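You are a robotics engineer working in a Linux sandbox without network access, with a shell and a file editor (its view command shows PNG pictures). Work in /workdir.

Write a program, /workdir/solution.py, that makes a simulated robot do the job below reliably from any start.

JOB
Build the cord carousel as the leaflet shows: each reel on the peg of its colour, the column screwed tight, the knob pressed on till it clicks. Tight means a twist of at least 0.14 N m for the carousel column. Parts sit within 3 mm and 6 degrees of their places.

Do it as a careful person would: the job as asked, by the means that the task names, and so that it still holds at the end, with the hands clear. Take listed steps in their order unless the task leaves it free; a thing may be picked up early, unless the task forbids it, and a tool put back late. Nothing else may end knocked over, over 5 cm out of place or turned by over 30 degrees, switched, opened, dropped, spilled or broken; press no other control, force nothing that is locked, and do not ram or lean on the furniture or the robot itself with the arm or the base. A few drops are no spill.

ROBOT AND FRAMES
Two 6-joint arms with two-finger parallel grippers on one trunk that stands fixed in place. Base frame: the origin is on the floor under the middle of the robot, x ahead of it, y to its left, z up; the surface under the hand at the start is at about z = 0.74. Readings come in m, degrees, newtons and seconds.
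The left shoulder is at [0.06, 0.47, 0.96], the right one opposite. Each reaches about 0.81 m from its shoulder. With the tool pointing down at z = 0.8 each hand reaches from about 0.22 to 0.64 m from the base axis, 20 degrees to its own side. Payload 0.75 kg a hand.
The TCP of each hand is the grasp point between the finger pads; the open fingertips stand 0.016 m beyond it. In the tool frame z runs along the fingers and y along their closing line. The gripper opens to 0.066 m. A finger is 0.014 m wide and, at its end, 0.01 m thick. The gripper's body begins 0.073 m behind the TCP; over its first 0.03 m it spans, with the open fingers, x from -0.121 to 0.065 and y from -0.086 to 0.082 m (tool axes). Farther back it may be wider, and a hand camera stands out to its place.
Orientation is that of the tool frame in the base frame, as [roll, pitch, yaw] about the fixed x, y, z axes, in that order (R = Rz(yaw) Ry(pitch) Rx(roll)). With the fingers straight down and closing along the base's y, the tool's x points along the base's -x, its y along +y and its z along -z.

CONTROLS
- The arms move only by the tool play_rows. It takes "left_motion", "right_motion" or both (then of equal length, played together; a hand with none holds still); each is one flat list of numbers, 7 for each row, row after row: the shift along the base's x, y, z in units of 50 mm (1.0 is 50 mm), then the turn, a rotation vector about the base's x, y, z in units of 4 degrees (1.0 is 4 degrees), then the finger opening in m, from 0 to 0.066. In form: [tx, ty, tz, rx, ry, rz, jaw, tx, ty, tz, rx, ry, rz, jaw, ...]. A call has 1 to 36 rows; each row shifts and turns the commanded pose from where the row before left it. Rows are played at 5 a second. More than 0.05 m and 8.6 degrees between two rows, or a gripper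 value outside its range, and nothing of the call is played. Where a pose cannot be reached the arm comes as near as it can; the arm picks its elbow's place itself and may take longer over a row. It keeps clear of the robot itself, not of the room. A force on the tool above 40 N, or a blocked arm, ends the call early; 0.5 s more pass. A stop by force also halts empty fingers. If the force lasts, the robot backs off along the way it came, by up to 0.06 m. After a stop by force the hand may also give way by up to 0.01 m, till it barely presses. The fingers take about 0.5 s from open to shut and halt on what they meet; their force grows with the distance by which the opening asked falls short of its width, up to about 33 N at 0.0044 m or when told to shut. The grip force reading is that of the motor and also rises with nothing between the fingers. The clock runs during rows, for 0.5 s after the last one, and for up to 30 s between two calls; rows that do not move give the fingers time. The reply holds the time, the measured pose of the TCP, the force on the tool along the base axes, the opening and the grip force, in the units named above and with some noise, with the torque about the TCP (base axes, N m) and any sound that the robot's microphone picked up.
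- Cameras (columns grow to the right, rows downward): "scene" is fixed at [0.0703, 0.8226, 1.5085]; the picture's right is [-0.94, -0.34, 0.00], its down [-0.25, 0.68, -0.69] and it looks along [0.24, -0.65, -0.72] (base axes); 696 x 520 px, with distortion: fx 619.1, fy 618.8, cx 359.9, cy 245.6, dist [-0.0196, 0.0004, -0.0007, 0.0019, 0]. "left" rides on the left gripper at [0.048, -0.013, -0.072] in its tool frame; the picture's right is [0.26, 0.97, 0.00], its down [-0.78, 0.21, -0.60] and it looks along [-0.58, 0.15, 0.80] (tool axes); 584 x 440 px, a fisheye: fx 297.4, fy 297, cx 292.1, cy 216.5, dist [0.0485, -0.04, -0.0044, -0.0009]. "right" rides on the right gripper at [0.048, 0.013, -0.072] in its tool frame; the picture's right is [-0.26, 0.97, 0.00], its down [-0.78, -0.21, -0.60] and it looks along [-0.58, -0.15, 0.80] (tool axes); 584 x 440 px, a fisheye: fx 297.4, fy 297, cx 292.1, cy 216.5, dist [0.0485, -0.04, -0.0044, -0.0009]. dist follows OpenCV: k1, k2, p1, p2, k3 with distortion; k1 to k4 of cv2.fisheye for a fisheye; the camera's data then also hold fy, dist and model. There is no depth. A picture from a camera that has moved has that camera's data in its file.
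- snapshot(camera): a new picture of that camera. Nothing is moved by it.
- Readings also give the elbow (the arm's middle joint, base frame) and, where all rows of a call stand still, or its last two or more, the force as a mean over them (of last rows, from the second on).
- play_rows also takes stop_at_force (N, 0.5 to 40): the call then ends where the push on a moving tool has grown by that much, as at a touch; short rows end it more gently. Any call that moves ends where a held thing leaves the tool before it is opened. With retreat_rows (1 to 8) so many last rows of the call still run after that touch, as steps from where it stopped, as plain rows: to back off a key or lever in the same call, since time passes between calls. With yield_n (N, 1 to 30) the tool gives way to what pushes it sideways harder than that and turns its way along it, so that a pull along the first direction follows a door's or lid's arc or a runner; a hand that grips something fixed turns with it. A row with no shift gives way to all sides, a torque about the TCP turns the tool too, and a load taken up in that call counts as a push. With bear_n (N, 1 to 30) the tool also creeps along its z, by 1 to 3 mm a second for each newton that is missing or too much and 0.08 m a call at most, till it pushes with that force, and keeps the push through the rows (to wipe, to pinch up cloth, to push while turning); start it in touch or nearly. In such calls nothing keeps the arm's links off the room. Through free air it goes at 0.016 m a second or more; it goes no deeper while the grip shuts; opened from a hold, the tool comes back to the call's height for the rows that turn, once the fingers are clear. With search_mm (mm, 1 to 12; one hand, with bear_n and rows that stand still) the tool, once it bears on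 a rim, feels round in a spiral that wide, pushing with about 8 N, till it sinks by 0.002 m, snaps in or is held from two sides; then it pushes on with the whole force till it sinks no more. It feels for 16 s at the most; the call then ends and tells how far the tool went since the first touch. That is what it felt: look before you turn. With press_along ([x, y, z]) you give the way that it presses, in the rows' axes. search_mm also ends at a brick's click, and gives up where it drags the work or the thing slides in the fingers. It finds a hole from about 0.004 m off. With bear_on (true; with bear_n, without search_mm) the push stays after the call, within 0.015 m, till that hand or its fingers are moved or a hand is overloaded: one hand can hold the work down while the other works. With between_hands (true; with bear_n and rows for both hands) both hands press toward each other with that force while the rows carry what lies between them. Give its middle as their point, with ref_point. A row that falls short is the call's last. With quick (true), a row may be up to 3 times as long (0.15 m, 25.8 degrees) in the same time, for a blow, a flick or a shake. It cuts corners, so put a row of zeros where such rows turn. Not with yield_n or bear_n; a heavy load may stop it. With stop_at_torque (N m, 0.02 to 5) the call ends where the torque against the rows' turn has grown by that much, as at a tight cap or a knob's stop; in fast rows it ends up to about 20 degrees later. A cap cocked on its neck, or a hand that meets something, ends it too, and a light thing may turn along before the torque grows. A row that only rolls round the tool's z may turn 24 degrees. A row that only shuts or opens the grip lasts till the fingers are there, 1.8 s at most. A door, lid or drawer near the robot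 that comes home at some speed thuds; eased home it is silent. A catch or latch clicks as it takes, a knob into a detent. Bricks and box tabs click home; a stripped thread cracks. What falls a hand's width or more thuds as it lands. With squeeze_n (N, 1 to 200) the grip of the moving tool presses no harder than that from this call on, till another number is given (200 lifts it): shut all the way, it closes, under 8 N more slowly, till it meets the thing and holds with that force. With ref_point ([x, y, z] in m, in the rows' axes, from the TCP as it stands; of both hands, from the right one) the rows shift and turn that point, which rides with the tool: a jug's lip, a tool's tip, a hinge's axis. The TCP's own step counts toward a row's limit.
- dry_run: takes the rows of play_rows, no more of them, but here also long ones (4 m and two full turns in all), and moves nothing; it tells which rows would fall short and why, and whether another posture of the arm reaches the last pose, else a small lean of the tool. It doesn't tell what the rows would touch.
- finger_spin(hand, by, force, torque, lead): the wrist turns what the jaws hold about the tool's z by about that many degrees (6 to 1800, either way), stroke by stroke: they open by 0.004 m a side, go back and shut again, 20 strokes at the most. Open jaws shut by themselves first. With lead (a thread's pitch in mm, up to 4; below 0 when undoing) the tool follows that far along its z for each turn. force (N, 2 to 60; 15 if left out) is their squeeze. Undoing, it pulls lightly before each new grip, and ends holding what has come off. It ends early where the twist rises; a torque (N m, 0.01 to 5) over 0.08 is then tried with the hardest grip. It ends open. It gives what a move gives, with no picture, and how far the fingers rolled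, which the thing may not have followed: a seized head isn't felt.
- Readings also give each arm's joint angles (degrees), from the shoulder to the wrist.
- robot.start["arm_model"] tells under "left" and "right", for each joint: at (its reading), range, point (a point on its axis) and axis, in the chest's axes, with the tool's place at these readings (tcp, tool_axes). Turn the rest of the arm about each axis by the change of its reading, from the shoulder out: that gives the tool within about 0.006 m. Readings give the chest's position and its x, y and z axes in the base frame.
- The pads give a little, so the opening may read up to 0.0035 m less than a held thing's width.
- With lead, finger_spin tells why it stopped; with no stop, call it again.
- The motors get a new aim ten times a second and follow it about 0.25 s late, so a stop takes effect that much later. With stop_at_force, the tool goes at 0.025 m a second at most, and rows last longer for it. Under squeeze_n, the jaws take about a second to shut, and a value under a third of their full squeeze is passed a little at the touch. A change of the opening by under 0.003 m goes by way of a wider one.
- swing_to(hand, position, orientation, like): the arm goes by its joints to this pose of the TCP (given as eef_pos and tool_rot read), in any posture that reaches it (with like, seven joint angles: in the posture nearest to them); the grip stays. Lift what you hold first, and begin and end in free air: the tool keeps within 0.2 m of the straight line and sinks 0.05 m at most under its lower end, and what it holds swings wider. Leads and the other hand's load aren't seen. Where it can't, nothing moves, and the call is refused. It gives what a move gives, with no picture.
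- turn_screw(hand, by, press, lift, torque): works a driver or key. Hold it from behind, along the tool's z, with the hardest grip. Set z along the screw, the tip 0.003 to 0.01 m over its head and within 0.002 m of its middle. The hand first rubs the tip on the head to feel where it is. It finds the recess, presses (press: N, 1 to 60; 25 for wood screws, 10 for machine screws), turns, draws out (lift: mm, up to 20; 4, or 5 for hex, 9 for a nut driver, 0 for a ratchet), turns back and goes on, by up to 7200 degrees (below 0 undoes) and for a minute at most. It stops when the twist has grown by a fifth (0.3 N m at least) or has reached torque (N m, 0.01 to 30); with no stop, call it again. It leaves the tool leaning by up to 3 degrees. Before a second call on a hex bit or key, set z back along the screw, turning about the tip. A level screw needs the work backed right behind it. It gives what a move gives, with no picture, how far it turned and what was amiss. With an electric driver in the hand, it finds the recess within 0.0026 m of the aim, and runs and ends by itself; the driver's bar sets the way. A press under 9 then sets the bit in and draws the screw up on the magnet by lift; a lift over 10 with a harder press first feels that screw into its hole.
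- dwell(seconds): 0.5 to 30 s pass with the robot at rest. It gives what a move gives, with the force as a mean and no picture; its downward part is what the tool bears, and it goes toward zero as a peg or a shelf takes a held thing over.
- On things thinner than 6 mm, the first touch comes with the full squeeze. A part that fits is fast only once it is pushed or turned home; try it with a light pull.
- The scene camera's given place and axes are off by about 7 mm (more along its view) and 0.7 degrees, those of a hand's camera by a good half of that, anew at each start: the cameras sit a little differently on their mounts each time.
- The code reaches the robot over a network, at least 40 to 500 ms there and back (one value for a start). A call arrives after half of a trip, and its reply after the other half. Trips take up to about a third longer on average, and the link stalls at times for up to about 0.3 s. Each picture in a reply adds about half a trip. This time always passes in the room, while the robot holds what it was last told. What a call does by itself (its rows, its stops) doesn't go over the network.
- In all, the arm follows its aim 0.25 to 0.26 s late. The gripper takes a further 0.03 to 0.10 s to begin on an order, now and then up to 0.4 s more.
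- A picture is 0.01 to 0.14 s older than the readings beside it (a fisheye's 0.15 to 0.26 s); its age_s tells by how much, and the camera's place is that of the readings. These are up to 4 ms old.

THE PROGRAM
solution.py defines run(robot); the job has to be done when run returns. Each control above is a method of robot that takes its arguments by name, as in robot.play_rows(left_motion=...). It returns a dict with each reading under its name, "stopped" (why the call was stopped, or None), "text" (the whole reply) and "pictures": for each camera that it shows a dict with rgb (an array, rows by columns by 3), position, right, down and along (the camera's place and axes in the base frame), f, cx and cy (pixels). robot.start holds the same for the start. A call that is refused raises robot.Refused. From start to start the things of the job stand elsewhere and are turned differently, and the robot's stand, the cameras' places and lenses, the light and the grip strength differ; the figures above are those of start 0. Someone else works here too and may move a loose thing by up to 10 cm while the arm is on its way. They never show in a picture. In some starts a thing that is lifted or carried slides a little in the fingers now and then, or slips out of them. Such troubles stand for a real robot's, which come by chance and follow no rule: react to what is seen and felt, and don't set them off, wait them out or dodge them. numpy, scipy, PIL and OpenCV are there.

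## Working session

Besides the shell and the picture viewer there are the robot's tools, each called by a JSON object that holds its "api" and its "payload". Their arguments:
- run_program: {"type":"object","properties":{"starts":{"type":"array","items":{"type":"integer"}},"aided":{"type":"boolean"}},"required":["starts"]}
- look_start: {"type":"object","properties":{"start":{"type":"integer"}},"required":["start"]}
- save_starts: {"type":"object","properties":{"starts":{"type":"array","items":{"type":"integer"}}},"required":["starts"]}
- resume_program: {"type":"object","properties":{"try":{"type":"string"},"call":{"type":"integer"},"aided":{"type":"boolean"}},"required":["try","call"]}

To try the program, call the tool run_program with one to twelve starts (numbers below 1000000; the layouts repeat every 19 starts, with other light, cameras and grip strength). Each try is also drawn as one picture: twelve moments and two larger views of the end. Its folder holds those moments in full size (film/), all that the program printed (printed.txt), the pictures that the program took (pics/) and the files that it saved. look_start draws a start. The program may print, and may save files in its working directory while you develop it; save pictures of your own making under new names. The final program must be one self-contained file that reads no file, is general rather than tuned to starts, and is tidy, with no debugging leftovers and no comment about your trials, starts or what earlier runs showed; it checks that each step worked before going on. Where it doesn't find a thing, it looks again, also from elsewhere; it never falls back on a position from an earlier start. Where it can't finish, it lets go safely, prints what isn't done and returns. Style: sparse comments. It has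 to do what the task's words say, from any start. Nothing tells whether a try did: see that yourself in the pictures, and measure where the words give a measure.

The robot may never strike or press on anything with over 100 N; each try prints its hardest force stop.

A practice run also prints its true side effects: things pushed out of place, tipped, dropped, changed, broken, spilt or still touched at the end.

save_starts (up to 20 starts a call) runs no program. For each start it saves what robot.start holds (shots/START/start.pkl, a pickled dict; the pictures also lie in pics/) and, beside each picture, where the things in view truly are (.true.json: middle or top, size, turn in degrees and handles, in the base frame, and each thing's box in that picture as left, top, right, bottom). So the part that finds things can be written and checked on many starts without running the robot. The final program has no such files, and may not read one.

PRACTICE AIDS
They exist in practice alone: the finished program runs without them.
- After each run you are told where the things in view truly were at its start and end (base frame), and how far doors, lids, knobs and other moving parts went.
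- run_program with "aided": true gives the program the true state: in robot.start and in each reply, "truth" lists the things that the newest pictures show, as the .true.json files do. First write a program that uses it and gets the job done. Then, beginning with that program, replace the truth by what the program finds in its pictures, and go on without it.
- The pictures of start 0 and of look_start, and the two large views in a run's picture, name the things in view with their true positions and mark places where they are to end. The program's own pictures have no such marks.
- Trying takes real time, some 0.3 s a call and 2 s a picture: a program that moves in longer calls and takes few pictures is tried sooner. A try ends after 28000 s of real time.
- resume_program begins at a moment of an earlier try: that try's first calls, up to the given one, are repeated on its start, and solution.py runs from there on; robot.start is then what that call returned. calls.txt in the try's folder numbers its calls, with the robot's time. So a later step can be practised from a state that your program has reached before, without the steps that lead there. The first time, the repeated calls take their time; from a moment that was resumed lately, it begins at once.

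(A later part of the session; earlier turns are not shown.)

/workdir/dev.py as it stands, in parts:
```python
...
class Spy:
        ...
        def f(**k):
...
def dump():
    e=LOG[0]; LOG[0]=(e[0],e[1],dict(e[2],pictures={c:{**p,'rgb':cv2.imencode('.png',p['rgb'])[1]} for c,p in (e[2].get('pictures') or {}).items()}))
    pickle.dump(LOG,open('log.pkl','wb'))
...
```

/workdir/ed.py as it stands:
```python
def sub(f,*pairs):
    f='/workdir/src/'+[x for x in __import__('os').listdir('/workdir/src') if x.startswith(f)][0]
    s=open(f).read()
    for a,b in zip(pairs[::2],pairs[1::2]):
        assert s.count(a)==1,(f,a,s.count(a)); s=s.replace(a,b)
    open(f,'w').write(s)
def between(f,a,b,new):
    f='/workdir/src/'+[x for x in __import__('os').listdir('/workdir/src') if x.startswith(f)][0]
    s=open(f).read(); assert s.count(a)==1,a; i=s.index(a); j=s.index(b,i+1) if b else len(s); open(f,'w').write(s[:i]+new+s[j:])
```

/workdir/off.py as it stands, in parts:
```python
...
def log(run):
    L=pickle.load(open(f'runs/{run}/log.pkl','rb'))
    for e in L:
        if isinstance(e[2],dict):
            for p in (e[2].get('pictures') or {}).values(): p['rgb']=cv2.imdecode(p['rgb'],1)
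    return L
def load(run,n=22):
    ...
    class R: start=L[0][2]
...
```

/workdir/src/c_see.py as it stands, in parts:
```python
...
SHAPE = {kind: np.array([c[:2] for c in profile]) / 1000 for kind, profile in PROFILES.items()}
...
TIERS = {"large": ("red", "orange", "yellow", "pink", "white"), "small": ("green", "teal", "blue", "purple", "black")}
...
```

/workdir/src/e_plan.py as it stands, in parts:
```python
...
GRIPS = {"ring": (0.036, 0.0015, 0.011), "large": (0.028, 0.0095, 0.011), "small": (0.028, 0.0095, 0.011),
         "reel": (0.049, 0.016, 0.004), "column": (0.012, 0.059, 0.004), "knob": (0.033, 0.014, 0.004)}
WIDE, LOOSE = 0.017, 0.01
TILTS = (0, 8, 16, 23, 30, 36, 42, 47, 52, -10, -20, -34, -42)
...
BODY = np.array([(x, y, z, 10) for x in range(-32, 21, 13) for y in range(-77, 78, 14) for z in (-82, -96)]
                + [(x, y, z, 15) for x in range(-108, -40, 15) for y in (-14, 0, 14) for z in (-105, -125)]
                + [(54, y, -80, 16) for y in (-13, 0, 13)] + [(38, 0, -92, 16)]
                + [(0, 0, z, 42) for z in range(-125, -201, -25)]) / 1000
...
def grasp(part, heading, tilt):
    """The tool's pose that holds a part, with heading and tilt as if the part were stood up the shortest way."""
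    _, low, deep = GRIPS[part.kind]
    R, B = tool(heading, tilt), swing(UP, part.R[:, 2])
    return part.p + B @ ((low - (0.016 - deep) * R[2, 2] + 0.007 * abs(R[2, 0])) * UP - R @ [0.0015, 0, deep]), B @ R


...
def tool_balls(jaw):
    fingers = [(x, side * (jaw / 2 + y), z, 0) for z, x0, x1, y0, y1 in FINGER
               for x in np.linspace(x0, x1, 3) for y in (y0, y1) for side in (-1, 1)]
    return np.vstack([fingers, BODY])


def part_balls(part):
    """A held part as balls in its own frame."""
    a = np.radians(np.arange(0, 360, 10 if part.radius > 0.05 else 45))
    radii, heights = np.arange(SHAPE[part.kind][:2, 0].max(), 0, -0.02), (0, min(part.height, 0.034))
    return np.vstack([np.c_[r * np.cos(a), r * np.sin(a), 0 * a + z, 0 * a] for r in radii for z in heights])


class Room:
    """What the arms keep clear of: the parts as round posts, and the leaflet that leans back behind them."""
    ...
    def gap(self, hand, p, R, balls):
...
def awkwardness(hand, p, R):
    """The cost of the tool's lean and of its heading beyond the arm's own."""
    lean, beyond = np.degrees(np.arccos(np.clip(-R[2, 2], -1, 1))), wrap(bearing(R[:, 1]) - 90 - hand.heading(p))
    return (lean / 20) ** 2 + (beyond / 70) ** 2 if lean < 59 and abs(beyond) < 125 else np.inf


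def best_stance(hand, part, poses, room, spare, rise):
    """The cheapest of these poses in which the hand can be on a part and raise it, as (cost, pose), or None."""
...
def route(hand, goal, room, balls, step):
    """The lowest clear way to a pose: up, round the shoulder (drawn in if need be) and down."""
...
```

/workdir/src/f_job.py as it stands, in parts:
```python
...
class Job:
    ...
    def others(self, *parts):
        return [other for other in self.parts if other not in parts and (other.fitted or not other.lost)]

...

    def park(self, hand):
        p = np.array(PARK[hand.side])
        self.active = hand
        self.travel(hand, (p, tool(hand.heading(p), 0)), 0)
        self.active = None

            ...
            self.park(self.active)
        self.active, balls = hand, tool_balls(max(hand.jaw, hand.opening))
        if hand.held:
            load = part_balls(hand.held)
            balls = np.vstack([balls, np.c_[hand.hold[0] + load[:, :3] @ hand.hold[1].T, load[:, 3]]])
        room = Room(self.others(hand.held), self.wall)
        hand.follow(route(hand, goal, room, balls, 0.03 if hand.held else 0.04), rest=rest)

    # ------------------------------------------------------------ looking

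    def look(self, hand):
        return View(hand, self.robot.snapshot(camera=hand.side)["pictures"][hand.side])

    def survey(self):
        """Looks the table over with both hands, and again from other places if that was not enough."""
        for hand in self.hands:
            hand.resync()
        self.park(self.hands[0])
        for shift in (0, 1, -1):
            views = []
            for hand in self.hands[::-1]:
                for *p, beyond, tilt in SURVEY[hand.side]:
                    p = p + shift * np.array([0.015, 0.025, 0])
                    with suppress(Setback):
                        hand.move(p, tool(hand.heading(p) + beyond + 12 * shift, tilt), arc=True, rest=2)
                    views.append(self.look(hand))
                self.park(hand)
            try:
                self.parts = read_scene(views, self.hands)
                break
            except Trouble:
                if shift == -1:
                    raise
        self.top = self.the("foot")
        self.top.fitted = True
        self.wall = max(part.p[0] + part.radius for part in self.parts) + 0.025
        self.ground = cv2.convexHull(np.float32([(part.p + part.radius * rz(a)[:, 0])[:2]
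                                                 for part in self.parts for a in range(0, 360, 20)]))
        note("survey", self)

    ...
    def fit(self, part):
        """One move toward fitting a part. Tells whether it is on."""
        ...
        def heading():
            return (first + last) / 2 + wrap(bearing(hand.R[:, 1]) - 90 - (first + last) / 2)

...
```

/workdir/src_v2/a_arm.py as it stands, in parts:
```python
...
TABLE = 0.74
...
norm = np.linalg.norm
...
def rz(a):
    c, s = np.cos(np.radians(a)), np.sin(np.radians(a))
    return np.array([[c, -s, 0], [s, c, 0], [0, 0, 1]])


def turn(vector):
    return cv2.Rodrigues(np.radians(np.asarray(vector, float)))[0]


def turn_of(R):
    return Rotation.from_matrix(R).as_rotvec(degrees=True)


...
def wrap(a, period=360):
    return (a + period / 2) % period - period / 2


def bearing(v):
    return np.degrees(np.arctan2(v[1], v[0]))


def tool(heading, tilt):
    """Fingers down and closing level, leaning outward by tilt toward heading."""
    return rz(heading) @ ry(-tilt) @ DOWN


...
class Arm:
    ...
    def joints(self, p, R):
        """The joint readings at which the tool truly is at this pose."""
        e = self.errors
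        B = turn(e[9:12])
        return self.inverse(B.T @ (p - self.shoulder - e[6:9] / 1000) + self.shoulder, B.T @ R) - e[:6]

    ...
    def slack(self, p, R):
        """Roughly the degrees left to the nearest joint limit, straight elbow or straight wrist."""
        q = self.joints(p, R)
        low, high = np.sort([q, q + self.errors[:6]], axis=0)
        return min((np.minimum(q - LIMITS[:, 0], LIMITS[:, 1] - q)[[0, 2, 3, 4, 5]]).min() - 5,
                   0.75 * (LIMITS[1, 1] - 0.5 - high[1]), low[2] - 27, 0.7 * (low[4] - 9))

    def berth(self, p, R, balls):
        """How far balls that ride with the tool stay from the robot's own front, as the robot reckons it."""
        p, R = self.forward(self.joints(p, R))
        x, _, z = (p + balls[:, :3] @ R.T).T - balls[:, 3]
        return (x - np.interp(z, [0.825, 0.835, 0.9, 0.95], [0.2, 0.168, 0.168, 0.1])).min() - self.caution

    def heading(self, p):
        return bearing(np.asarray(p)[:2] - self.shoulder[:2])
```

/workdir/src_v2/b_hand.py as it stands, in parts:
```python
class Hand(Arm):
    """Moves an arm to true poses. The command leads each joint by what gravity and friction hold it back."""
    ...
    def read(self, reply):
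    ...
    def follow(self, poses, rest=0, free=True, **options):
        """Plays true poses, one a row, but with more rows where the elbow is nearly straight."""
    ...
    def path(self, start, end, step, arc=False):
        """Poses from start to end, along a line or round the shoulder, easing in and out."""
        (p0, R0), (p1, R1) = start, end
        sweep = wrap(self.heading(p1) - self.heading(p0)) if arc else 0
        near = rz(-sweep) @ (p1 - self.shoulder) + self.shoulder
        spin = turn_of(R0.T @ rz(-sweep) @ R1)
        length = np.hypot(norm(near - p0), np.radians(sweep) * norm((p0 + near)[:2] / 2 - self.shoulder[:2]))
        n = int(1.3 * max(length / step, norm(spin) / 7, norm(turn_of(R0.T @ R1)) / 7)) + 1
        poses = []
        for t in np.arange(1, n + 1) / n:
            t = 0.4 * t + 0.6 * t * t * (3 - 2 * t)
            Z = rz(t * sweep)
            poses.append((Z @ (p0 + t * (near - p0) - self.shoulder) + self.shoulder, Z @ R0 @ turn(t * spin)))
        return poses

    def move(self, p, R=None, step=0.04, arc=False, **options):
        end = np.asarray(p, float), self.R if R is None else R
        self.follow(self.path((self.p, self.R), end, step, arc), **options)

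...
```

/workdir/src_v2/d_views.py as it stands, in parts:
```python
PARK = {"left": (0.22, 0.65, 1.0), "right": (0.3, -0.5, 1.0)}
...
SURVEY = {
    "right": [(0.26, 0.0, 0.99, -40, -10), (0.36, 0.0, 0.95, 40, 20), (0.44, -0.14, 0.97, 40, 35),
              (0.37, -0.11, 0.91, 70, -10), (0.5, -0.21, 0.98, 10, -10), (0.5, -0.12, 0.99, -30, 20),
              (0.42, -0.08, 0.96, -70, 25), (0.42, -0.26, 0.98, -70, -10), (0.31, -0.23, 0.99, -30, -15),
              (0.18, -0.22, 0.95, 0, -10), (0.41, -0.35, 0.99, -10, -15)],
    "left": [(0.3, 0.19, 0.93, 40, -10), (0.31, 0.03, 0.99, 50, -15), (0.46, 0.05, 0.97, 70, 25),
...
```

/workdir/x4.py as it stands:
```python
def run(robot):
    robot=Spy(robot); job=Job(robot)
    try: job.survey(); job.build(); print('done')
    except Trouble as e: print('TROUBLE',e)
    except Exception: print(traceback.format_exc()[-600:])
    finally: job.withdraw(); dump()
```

```bash
cd /workdir; export OMP_NUM_THREADS=1; cat t16.py | head -5; cat > t17.py <<'E'
from off import *
for run in sorted(glob.glob('runs/02[258]*/log.pkl')+glob.glob('runs/01[89]*/log.pkl')+glob.glob('runs/016*/log.pkl')):
    for e in pickle.load(open(run,'rb')):
        if e[0]=='fit' and e[1]['what']=='found':
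            S=e[1]; P=S['parts']; k=S['index']; p=P[k][1]; d=p-S['was'][0]
            if abs(p[2]-TABLE)<.002 and norm(d)>.03:
                r=lambda q:SHAPE[q[0]][:,0].max()
                gaps=sorted((norm((q[1]-p)[:2])-r(q)-r(P[k]),q[0]) for i,q in enumerate(P) if i!=k)
                print(run[5:-8],P[k][0],(p[:2]*1000).round(),round(norm(d)*1000),'gap',round(gaps[0][0]*1000),gaps[0][1],'hull',round(1000*cv2.pointPolygonTest(S['ground'],tuple(p[:2]),True)),'shoulder',round(1000*min(norm(p[:2]-[.06,y]) for y in(.47,-.47))))
E
python t17.py; cat t7.py | sed -n 18,50p | cut -c1-220
```

```text
# offline dry run of the planner: parts are teleported, ways are only computed
from off import *
import off
from lay import truth
class R0:
019_start12 reel [302.  50.] 62 gap 7 large hull 77 shoulder 485
019_start12 column [563. 166.] 51 gap 1 knob hull 72 shoulder 588
019_start12 reel [274. 167.] 133 gap 8 large hull 55 shoulder 371
019_start2 ring [304.  62.] 49 gap 3 foot hull 87 shoulder 475
022_start110 reel [357.  19.] 53 gap 19 reel hull 91 shoulder 539
022_start111 reel [358. 218.] 82 gap 110 large hull 157 shoulder 390
022_start112 reel [447. 428.] 93 gap 123 reel hull 52 shoulder 390
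022_start113 large [546. 350.] 66 gap 97 knob hull 30 shoulder 500
022_start114 reel [286.   6.] 76 gap 34 large hull 55 shoulder 516
022_start119 reel [308. 454.] 82 gap 245 large hull 29 shoulder 249
025_start123 reel [335. 139.] 45 gap 41 large hull 26 shoulder 431
025_start125 reel [444. 427.] 77 gap 92 reel hull 118 shoulder 387
025_start126 ring [568. -22.] 93 gap 58 small hull 22 shoulder 678
025_start127 reel [ 352. -426.] 51 gap 49 reel hull -21 shoulder 295
025_start128 ring [486. 516.] 98 gap 8 reel hull 63 shoulder 429
025_start129 reel [291. 221.] 66 gap 36 reel hull 26 shoulder 339
025_start134 reel [325. 290.] 56 gap 23 reel hull 54 shoulder 320
028_start138 reel [ 311. -107.] 73 gap 15 reel hull 34 shoulder 442
028_start142 reel [342. 172.] 65 gap 55 large hull 36 shoulder 411
028_start145 reel [324. 283.] 66 gap 46 large hull 96 shoulder 323
028_start146 ring [489.  51.] 77 gap 36 foot hull 188 shoulder 600
    h.jaw=h.opening=min(j,OPEN); h.heard='snap'
    if j==0:
        q=min([p for p in J[0].parts if not p.fitted],key=lambda p:norm((p.p-h.p)[:2])); h.opening=GRIPS[q.kind][0]-.0015
J=[0]; Hand.resync=lambda h:setattr(h,'heard','snap')
Hand.follow=follow; Hand.grip=grip; Job.look=Job.inspect=lambda *a:None; Job.sight=Job.review=lambda *a:True
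def screw(j):
    h,t,a,b=j.strokes(np.r_[j.top.p[:2],TABLE+.11]); note('strokes',h,t,a-b); return True
Job.screw=screw
for s in ([int(a) for a in sys.argv[2:]] or range(19))[int(sys.argv[1])::2]:
    rng=np.random.default_rng(s+int(os.environ.get('SEED',0))); J[0]=j=Job(R0); O=[]; t=time.time()
    for h in j.hands: h.reply={h.side+'_wrist_force':[0,0,0]}; h.errors[:6]=rng.normal(size=6)*[1,1,1.5,2,2,2]
    j.parts=P=[Part(NAME[t['name']],t['centre'][:2]+[TABLE],rz(t['yaw']-90)) for t in truth(s) if t['name'] in NAME]
    for p,c in zip([p for p in P if p.kind=='reel'],rng.permutation(TIERS['large']+TIERS['small'])): p.colour=str(c)
    for p in P: p.pegs=list(TIERS.get(p.kind,()))
    j.top=j.the('foot'); j.top.fitted=True; j.wall=max(p.p[0]+p.radius for p in P)+.025
    j.ground=cv2.convexHull(np.float32([(p.p+p.radius*rz(a)[:,0])[:2] for p in P for a in range(0,360,20)]))
    try: j.build()
    except Trouble as e: O.append('TROUBLE '+str(e))
    print(s,round(time.time()-t),*O,flush=True)
```

View /workdir/runs/028_start135/film.png

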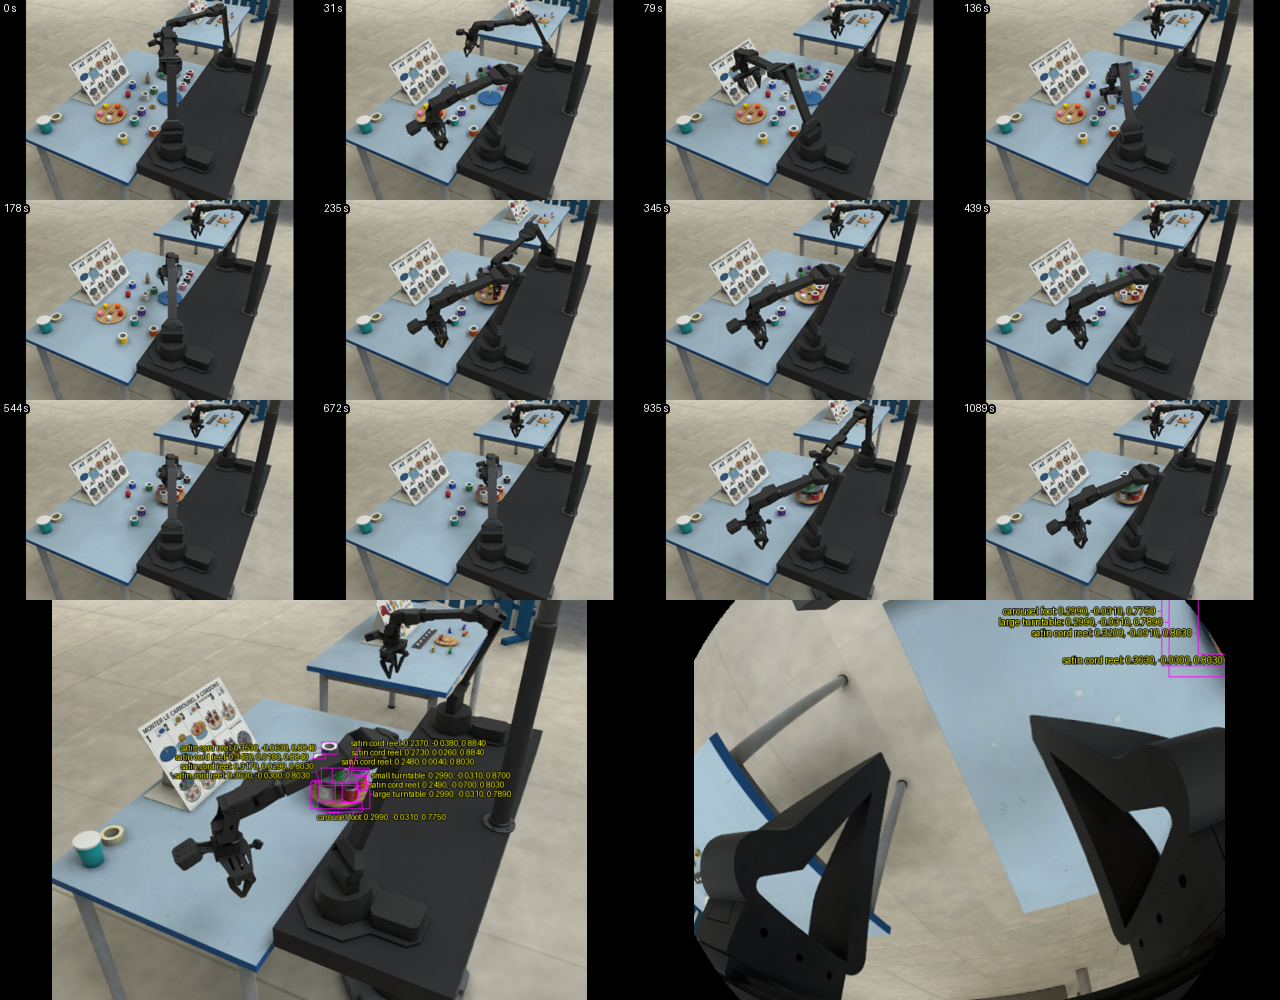

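```bash
cd /workdir; export OMP_NUM_THREADS=1; python - <<'E'
s=open('t7.py').read()
s=s.replace("rng.permutation(TIERS['large']+TIERS['small'])","TIERS['large']+TIERS['small']")
s=s.replace("for s in ([int","""fit=Job.fit; seen=set(); N=[0,0]
def takeable(j,part,scene):
    room=Room(scene,j.wall,part.p[2]+GRIPS[part.kind][1]-.0005,part)
    return any(best_stance(h,part,[grasp(part,a,t) for a in h.heading(part.p)+np.arange(-180,180,12)],room,WIDE,.05) for t in TILTS for h in j.hands)
def fit2(j,part):
    if (s,str(part)) not in seen:
        seen.add((s,str(part))); p0=part.p; n=0
        for _ in range(200):
            part.p=p0+rz(rng.uniform(0,360))[:,0]*rng.uniform(.05,.1)
            if part.p[0]-part.radius<.19 or part.p[0]+part.radius>j.wall or any(norm((part.p-q.p)[:2])-part.radius-q.radius<.008 for q in j.others(part)): continue
            N[0]+=1
            if not takeable(j,part,j.parts) and not takeable(j,part,[q for q in j.parts if q.fitted or q is part]):
                N[1]+=1; print('BAD',s,part,(part.p[:2]*1000).round(),'rel',((part.p-j.top.p)[:2]*1000).round(),'far',round(1000*min(norm((part.p-h.shoulder)[:2]) for h in j.hands)),flush=True)
            n+=1
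            if n==20: break
        part.p=p0
    return fit(j,part)
Job.fit=fit2
for s in ([int""")
s=s.replace("print(s,round(time.time()-t),*O,flush=True)","print(s,round(time.time()-t),N,*O,flush=True)")
open('t18.py','w').write(s)
E
(python t18.py 0 > o0.txt 2>&1 & python t18.py 1 > o1.txt 2>&1; wait); grep -hv BAD o0.txt o1.txt | cut -c1-230
```

```text
Still running in the background as job /tmp/bash_jobs.1000/ae3e38afb99a (pid 4858).
```

```bash
cd /workdir; grep -hv BAD o0.txt o1.txt | cut -c1-210; grep -h BAD o0.txt o1.txt | awk '{print ($NF>735?"far":"other")}' | sort | uniq -c;  grep -h BAD o0.txt o1.txt | awk '$NF<=735' | awk 'NR%3==0' | cut -c5- | head -70;  grep -h BAD o0.txt o1.txt | awk '$NF>735{print $3,$4}' | sed 's/\[.*//' | sort | uniq -c
```

```text
0 110 [300, 7] rin:l0 lar:l0 red:l8 ora:l0 yel:l0 pin:r36(12.3) [pin 0 r0] pin:l0 whi:l0 [gre 1 r8] [blu 0 l0] col:l0 S:l0/280 sma:r30 gre:l0 tea:l0 blu:l0 pur:l0 bla:l16 kno:l23
2 95 [400, 7] rin:l0 lar:l0 red:r0 ora:l-10 yel:l16 SETBACK there is no clear way for the arm yel:l16 SETBACK there is no clear way for the arm yel:l16 SETBACK there is no clear way for the arm yel:l16 SETBACK 
4 90 [700, 13] rin:l0 lar:l0 red:r8 ora:l0 yel:l8 pin:r16 whi:l0 [col 0 l0] col:l0 S:l0/280 sma:r8 gre:l16 tea:l8 blu:r30 pur:l0 bla:r0 kno:l23
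6 75 [1000, 14] rin:l23 lar:l0 red:l23 ora:l0 yel:l0 pin:r8 whi:l8 [col 3 l23] col:l0 S:l0/280 sma:r23 gre:l8 tea:l16 blu:r36(10.7) [blu 0 r0] blu:l8 pur:l0 bla:r16 kno:l0
8 92 [1300, 23] rin:l8 [ora 2 l-20] lar:l0 red:r16 ora:l0 yel:l-20 pin:r0 whi:l0 col:l47(12.5) S:l0/280 sma:r16 gre:r16 tea:l8 blu:r23 pur:l-10 bla:r16 kno:l23
10 86 [1600, 29] rin:r16 lar:l0 red:r8 ora:l0 yel:l0 pin:r0 whi:l-10 col:l8 S:l0/280 sma:r16 gre:l23 tea:l-10 blu:r8 pur:l0 bla:r8 kno:r16
12 73 [1900, 31] rin:l16 lar:l0 red:l0 ora:l0 yel:l0 pin:- [pin 1 r0] pin:l8 whi:l0 col:l23 S:l0/280 sma:l23 gre:l0 tea:l0 blu:r36(9.0) pur:l0 bla:l0 kno:l0
14 102 [2200, 37] rin:l0 lar:l8 red:l8 ora:l0 yel:l0 pin:r36(8.7) whi:l0 [col 2 l16] col:l0 S:l0/280 sma:- [sma 18 r30 B1] [blu 2 r8] sma:- [sma 14 r30] sma:l30 gre:l8 tea:l0 blu:l0 pur:l0 bla:- [bla 0 r0] bla:
16 75 [2500, 46] rin:l8 lar:l8 red:r0 ora:l0 yel:l-10 pin:r0 whi:l16 col:r0 S:l0/280 sma:r8 gre:r16 tea:l0 blu:r0 pur:l16 bla:r8 kno:r23
18 104 [2800, 49] rin:l8 lar:l0 red:l16 ora:l0 yel:l0 pin:r30(7.4) whi:l-10 [blu 1 l-10] [col 2 l16] col:l0 S:l0/280 sma:r23 gre:l16 tea:l0 blu:l0 pur:l0 bla:- [bla 1 r8] bla:l0 kno:l16
1 70 [300, 4] rin:l0 lar:l0 red:r23 ora:l0 yel:l8 pin:- [pin 0 r0] pin:l0 whi:l0 col:r42(10.5) S:l0/280 sma:r30 gre:r16 tea:l8 blu:l16 pur:l0 bla:r36(11.6) [bla 0 r0] bla:l8 kno:l23
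3 83 [600, 13] rin:l8 lar:l0 red:l16 ora:l0 yel:l0 pin:r36(7.5) whi:l0 col:l0 S:l0/280 sma:l42(10.8) [sma 4 r16] sma:l16 gre:l0 tea:l0 blu:r52(15.4) [blu 0 r0] blu:l0 pur:l0 bla:l8 kno:l30
5 117 [900, 24] rin:l0 lar:l0 red:l16 ora:l0 yel:l0 pin:r16 whi:l0 [col 4 l23] col:l0 S:l0/280 sma:r30 gre:l8 tea:l8 blu:l47(13.8) [blu 1 r8] blu:l0 pur:l0 bla:r16 kno:l36(7.8)
7 98 [1200, 35] rin:l42(13.1) lar:l0 red:r23 ora:l0 yel:l0 pin:l16 whi:l8 col:l30 S:l0/280 sma:r42(11.2) [sma 7 r16] sma:l23 gre:l-10 tea:l0 blu:l0 pur:l0 bla:l-10 kno:l30
9 79 [1500, 37] rin:l8 [kno 8 l30] lar:l8 red:r8 ora:l23 yel:l8 pin:r36(7.1) whi:l0 col:r30 S:l0/280 sma:r30 gre:l23 tea:l8 blu:r23 pur:l23 bla:- [bla 4 r0] bla:l23 kno:l8
11 96 [1800, 47] rin:l0 lar:l0 red:r16 ora:l23 yel:l0 pin:l36(7.6) whi:l0 col:l16 S:l0/280 sma:r36(8.0) gre:l0 tea:l-20 blu:r23 pur:l-10 bla:- [bla 0 r0] bla:l0 kno:l-10
13 63 [2100, 49] rin:l30 lar:l8 red:r23 ora:l23 yel:l16 pin:r8 whi:l0 col:r0 S:r0/280 sma:r0 gre:r16 tea:l8 blu:r0 pur:l23 bla:r23 kno:l16
15 112 [2400, 56] rin:l8 [whi 0 l0] lar:l0 red:l16 ora:l0 yel:l0 pin:l36(7.6) whi:l0 col:l0 S:l0/280 sma:r42(12.3) gre:r30 tea:l0 blu:- [blu 4 r23] blu:l8 pur:l0 bla:l0 kno:l30(6.4)
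17 92 [2700, 63] rin:l36(9.0) lar:l16 red:r16 ora:l23 yel:l30(10.2) [yel 4 l0] yel:r23 pin:r36(13.3) [pin 3 r0] pin:l23 whi:l8 col:l16 S:l23/100 sma:r30 gre:r16 tea:l36(7.3) blu:- [blu 3 r0] blu:l23 pur:l8 bla:
     20 far
     92 other
0 green reel [248.  45.] rel [-138.  -73.] far 464
0 knob [542.  83.] rel [156. -35.] far 618
4 green reel [258. 122.] rel [-104.   88.] far 401
4 green reel [236. 131.] rel [-126.   97.] far 382
8 green reel [243.  -5.] rel [-117.  -57.] far 500
8 green reel [223. -50.] rel [-137. -102.] far 450
8 purple reel [216. 174.] rel [-144.  122.] far 335
10 green reel [488.  33.] rel [128. -17.] far 612
10 knob [207. -52.] rel [-153. -102.] far 443
12 knob [536. 109.] rel [140. -27.] far 598
16 green reel [250. -58.] rel [-123.  -54.] far 454
16 green reel [222. -60.] rel [-151.  -56.] far 441
16 green reel [245. -88.] rel [-128.  -84.] far 424
18 blue reel [248. 195.] rel [-121.  105.] far 334
1 knob [595.  72.] rel [171. -10.] far 667
1 knob [637.  49.] rel [213. -33.] far 714
3 knob [686. 102.] rel [263. -93.] far 726
3 knob [556. 152.] rel [133. -43.] far 589
3 knob [692. 122.] rel [269. -73.] far 721
5 knob [567.  61.] rel [157. -39.] far 651
5 knob [591.  81.] rel [181. -19.] far 658
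7 black reel [244. 133.] rel [-165.  -25.] far 384
7 black reel [235. 132.] rel [-174.  -26.] far 380
7 knob [568.  97.] rel [159. -61.] far 630
7 knob [564.  71.] rel [155. -87.] far 643
11 green reel [230.  63.] rel [-122.  -95.] far 441
11 purple reel [222. 261.] rel [-130.  103.] far 264
11 purple reel [217. 259.] rel [-135.  101.] far 263
15 blue reel [539.  81.] rel [129. -69.] far 617
15 knob [652.  37.] rel [ 242. -113.] far 734
      2 column 
      4 knob 
      1 orange reel
      9 ring 
      4 small turntable
```

```bash
cd /workdir; export OMP_NUM_THREADS=1; grep -h "^2 " o0.txt | tail -c 200; python - <<'E'
s=open('t7.py').read()
s=s.replace("rng.permutation(TIERS['large']+TIERS['small'])","TIERS['large']+TIERS['small']")
s=s.replace("for s in ([int","""r0=off.route
def route2(hand,goal,room,balls,step):
    try: return r0(hand,goal,room,balls,step)
    except Setback:
        print(hand.side,hand.held,'from',hand.p,hand.joints(hand.p,hand.R),hand.slack(hand.p,hand.R),hand.berth(hand.p,hand.R,BODY),room.gap(hand,hand.p,hand.R,balls),'\\nto',goal[0],hand.joints(*goal),hand.slack(*goal),hand.berth(*goal,BODY),room.gap(hand,*goal,balls))
        pickle.dump((hand.side,hand.errors,hand.p,hand.R,bool(hand.held),goal,room.posts,room.wall,balls),open('rt.pkl','wb'))
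        import traceback; print([f.name for f in traceback.extract_stack()]); raise SystemExit
off.route=route2
for s in ([int""")
open('t19.py','w').write(s)
E
python t19.py 0 2
```

```text
o clear way for the arm yel:l16 SETBACK there is no clear way for the arm yel:l16 SETBACK there is no clear way for the arm yel:l16 SETBACK there is no clear way for the arm TROUBLE too many setbacks
left None from [ 0.25 -0.07  0.86] [ 66.8   47.83  56.04  14.25  69.42 111.65] 16.255989217621114 0.0451219508859228 0.017024926950409157 
to [0.36 0.44 0.82] [ -3.91   8.19 135.89  32.06  31.17 -95.32] 15.51701466467049 0.09893178060979982 0.017658665023660126
['<module>', 'build', 'persist', '<lambda>', 'fit', 'pick', 'travel', 'route2']
```

```bash
cd /workdir; export OMP_NUM_THREADS=1; cat > t20.py <<'E'
from off import *
class R0:
    start={f'{s}_{k}':v for s,y in (('left',.5),('right',-.5)) for k,v in (('eef_pos',[.3,y,1.]),('tool_rot',[180,0,180]),('opening',.066))}
for side in('left','right'):
    h=Hand(R0,side)
    for shift in(0,1,-1):
        p=np.array(PARK[side]); a=(p,tool(h.heading(p),0)); out=[]
        for *p,beyond,tilt in SURVEY[side]:
            p=p+shift*np.array([.015,.025,0]); b=p,tool(h.heading(p)+beyond+12*shift,tilt); P=h.path(a,b,.04,True); a=b
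            out.append(f'{len(P)}/{min(h.slack(*x) for x in P):.0f}/{1000*min(h.berth(*x,BODY) for x in P):.0f}')
        print(side,shift,*out)
E
python t20.py; python - <<'E'
from ed import *
sub('a','''        return bearing(np.asarray(p)[:2] - self.shoulder[:2])
''','''        return bearing(np.asarray(p)[:2] - self.shoulder[:2])

    def beyond(self, p, R):
        """The tool's heading against the arm's own."""
        return wrap(bearing(R[:, 1]) - 90 - self.heading(p))
''')
between('b','        sweep = wrap(self.heading(p1)','    def move(','''        sweep = wrap(self.heading(p1) - self.heading(p0)) if arc else 0
        roll = self.beyond(*end) - self.beyond(*start) if arc else 0
        near = rz(-sweep) @ (p1 - self.shoulder) + self.shoulder
        spin = turn_of(R0.T @ rz(-sweep - roll) @ R1)
        length = np.hypot(norm(near - p0), np.radians(sweep) * norm((p0 + near)[:2] / 2 - self.shoulder[:2]))
        n = int(1.3 * max(length / step, np.hypot(norm(spin), max(abs(roll), abs(sweep + roll))) / 7)) + 1
        poses = []
        for t in np.arange(1, n + 1) / n:
            t = 0.4 * t + 0.6 * t * t * (3 - 2 * t)
            p = rz(t * sweep) @ (p0 + t * (near - p0) - self.shoulder) + self.shoulder
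            poses.append((p, rz(t * (sweep + roll)) @ R0 @ turn(t * spin)))
        return poses

''')
sub('e','''wrap(bearing(R[:, 1]) - 90 - hand.heading(p))
''','''hand.beyond(p, R)
''')
between('f','    def park(self','    # ------------------------------------------------------------ looking','''    def way(self, hand, goal):
        balls = tool_balls(max(hand.jaw, hand.opening))
        if hand.held:
            load = part_balls(hand.held)
            balls = np.vstack([balls, np.c_[hand.hold[0] + load[:, :3] @ hand.hold[1].T, load[:, 3]]])
        return route(hand, goal, Room(self.others(hand.held), self.wall), balls, 0.03 if hand.held else 0.04)

    def park(self, hand):
        p = np.array(PARK[hand.side])
        hand.follow(self.way(hand, (p, tool(hand.heading(p), 0))))
        self.active = None

    def travel(self, hand, goal, rest=2):
        """Takes a hand to a pose with the other one parked. An empty hand that finds no way starts from its park."""
        if self.active not in (None, hand):
            self.park(self.active)
        try:
            way = self.way(hand, goal)
        except Setback:
            if hand.held:
                raise
            self.park(hand)
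            way = self.way(hand, goal)
        self.active = hand
        hand.follow(way, rest=rest)

''')
sub('f','''            for hand in self.hands[::-1]:
                for *p, beyond''','''            for hand in self.hands[::-1]:
                self.active = hand
                for *p, beyond''')
E
echo; python t20.py; python t19.py 0 2
```

```text
left 0 18/43/51 6/14/148 10/12/166 21/16/197 4/34/212 17/13/266 9/13/321 11/21/193 12/19/195 6/35/129 9/28/119
left 1 17/43/51 6/21/163 10/2/181 21/8/202 4/29/215 17/13/269 9/13/338 11/21/225 12/23/225 6/34/148 9/29/132
left -1 19/42/51 6/-11/132 10/-6/150 21/21/190 4/34/204 17/15/259 9/15/305 11/15/169 12/15/172 6/36/98 9/28/100
right 0 19/15/103 16/16/106 6/30/185 11/30/169 15/13/174 10/14/290 8/28/200 8/29/211 10/30/160 10/31/-2 11/27/12
right 1 19/-16/110 16/-16/111 6/22/203 11/27/174 15/-16/183 10/-16/309 8/25/210 8/27/221 10/27/175 10/28/9 10/25/24
right -1 18/25/88 16/26/90 6/23/164 11/25/157 15/20/164 10/22/275 8/30/194 8/31/205 11/33/147 10/34/-10 12/29/3

left 0 18/43/51 6/14/148 10/12/166 21/16/197 4/34/212 18/13/263 9/13/321 11/21/193 12/18/194 6/35/129 9/28/119
left 1 17/43/51 6/21/163 10/2/181 21/8/202 4/29/215 18/13/268 9/13/338 11/21/225 12/21/225 6/34/148 9/29/132
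left -1 19/42/51 6/-11/132 10/-4/150 21/21/190 4/34/203 18/15/255 9/15/305 11/15/169 12/15/172 6/36/98 9/28/99
right 0 19/15/103 16/16/105 6/30/185 11/30/169 15/13/174 10/14/290 8/28/200 8/29/211 10/30/160 10/31/-2 11/27/12
right 1 19/-16/110 16/-16/110 6/22/203 11/27/174 15/-16/183 10/-16/309 8/25/210 8/27/221 10/27/175 10/28/9 10/25/24
right -1 18/25/88 16/25/89 6/23/164 12/25/157 15/20/164 10/22/275 8/30/194 8/31/205 11/33/147 10/34/-10 12/29/3
2 59 rin:l0 lar:l0 red:r0 ora:l-10 yel:l16 pin:r0 whi:l8 [gre 1 r0] col:r8 S:l0/280 sma:r0 gre:r0 tea:l0 blu:r30 pur:l16 bla:r8 kno:l16
```

```bash
cd /workdir; export OMP_NUM_THREADS=1; cat src/*.py dev.py x4.py > solution.py; python -c "compile(open('solution.py').read(),'s','exec')"; rm -rf src_v3; cp -r src src_v3; sed "s/rng.permutation(TIERS\['large'\]+TIERS\['small'\])/TIERS['large']+TIERS['small']/" t7.py > t21.py; nohup sh -c 'for S in 100 200; do SEED=$S python t21.py 0; SEED=$S python t21.py 1; done' > o2.txt 2>&1 &
echo started
```

```text
started
```

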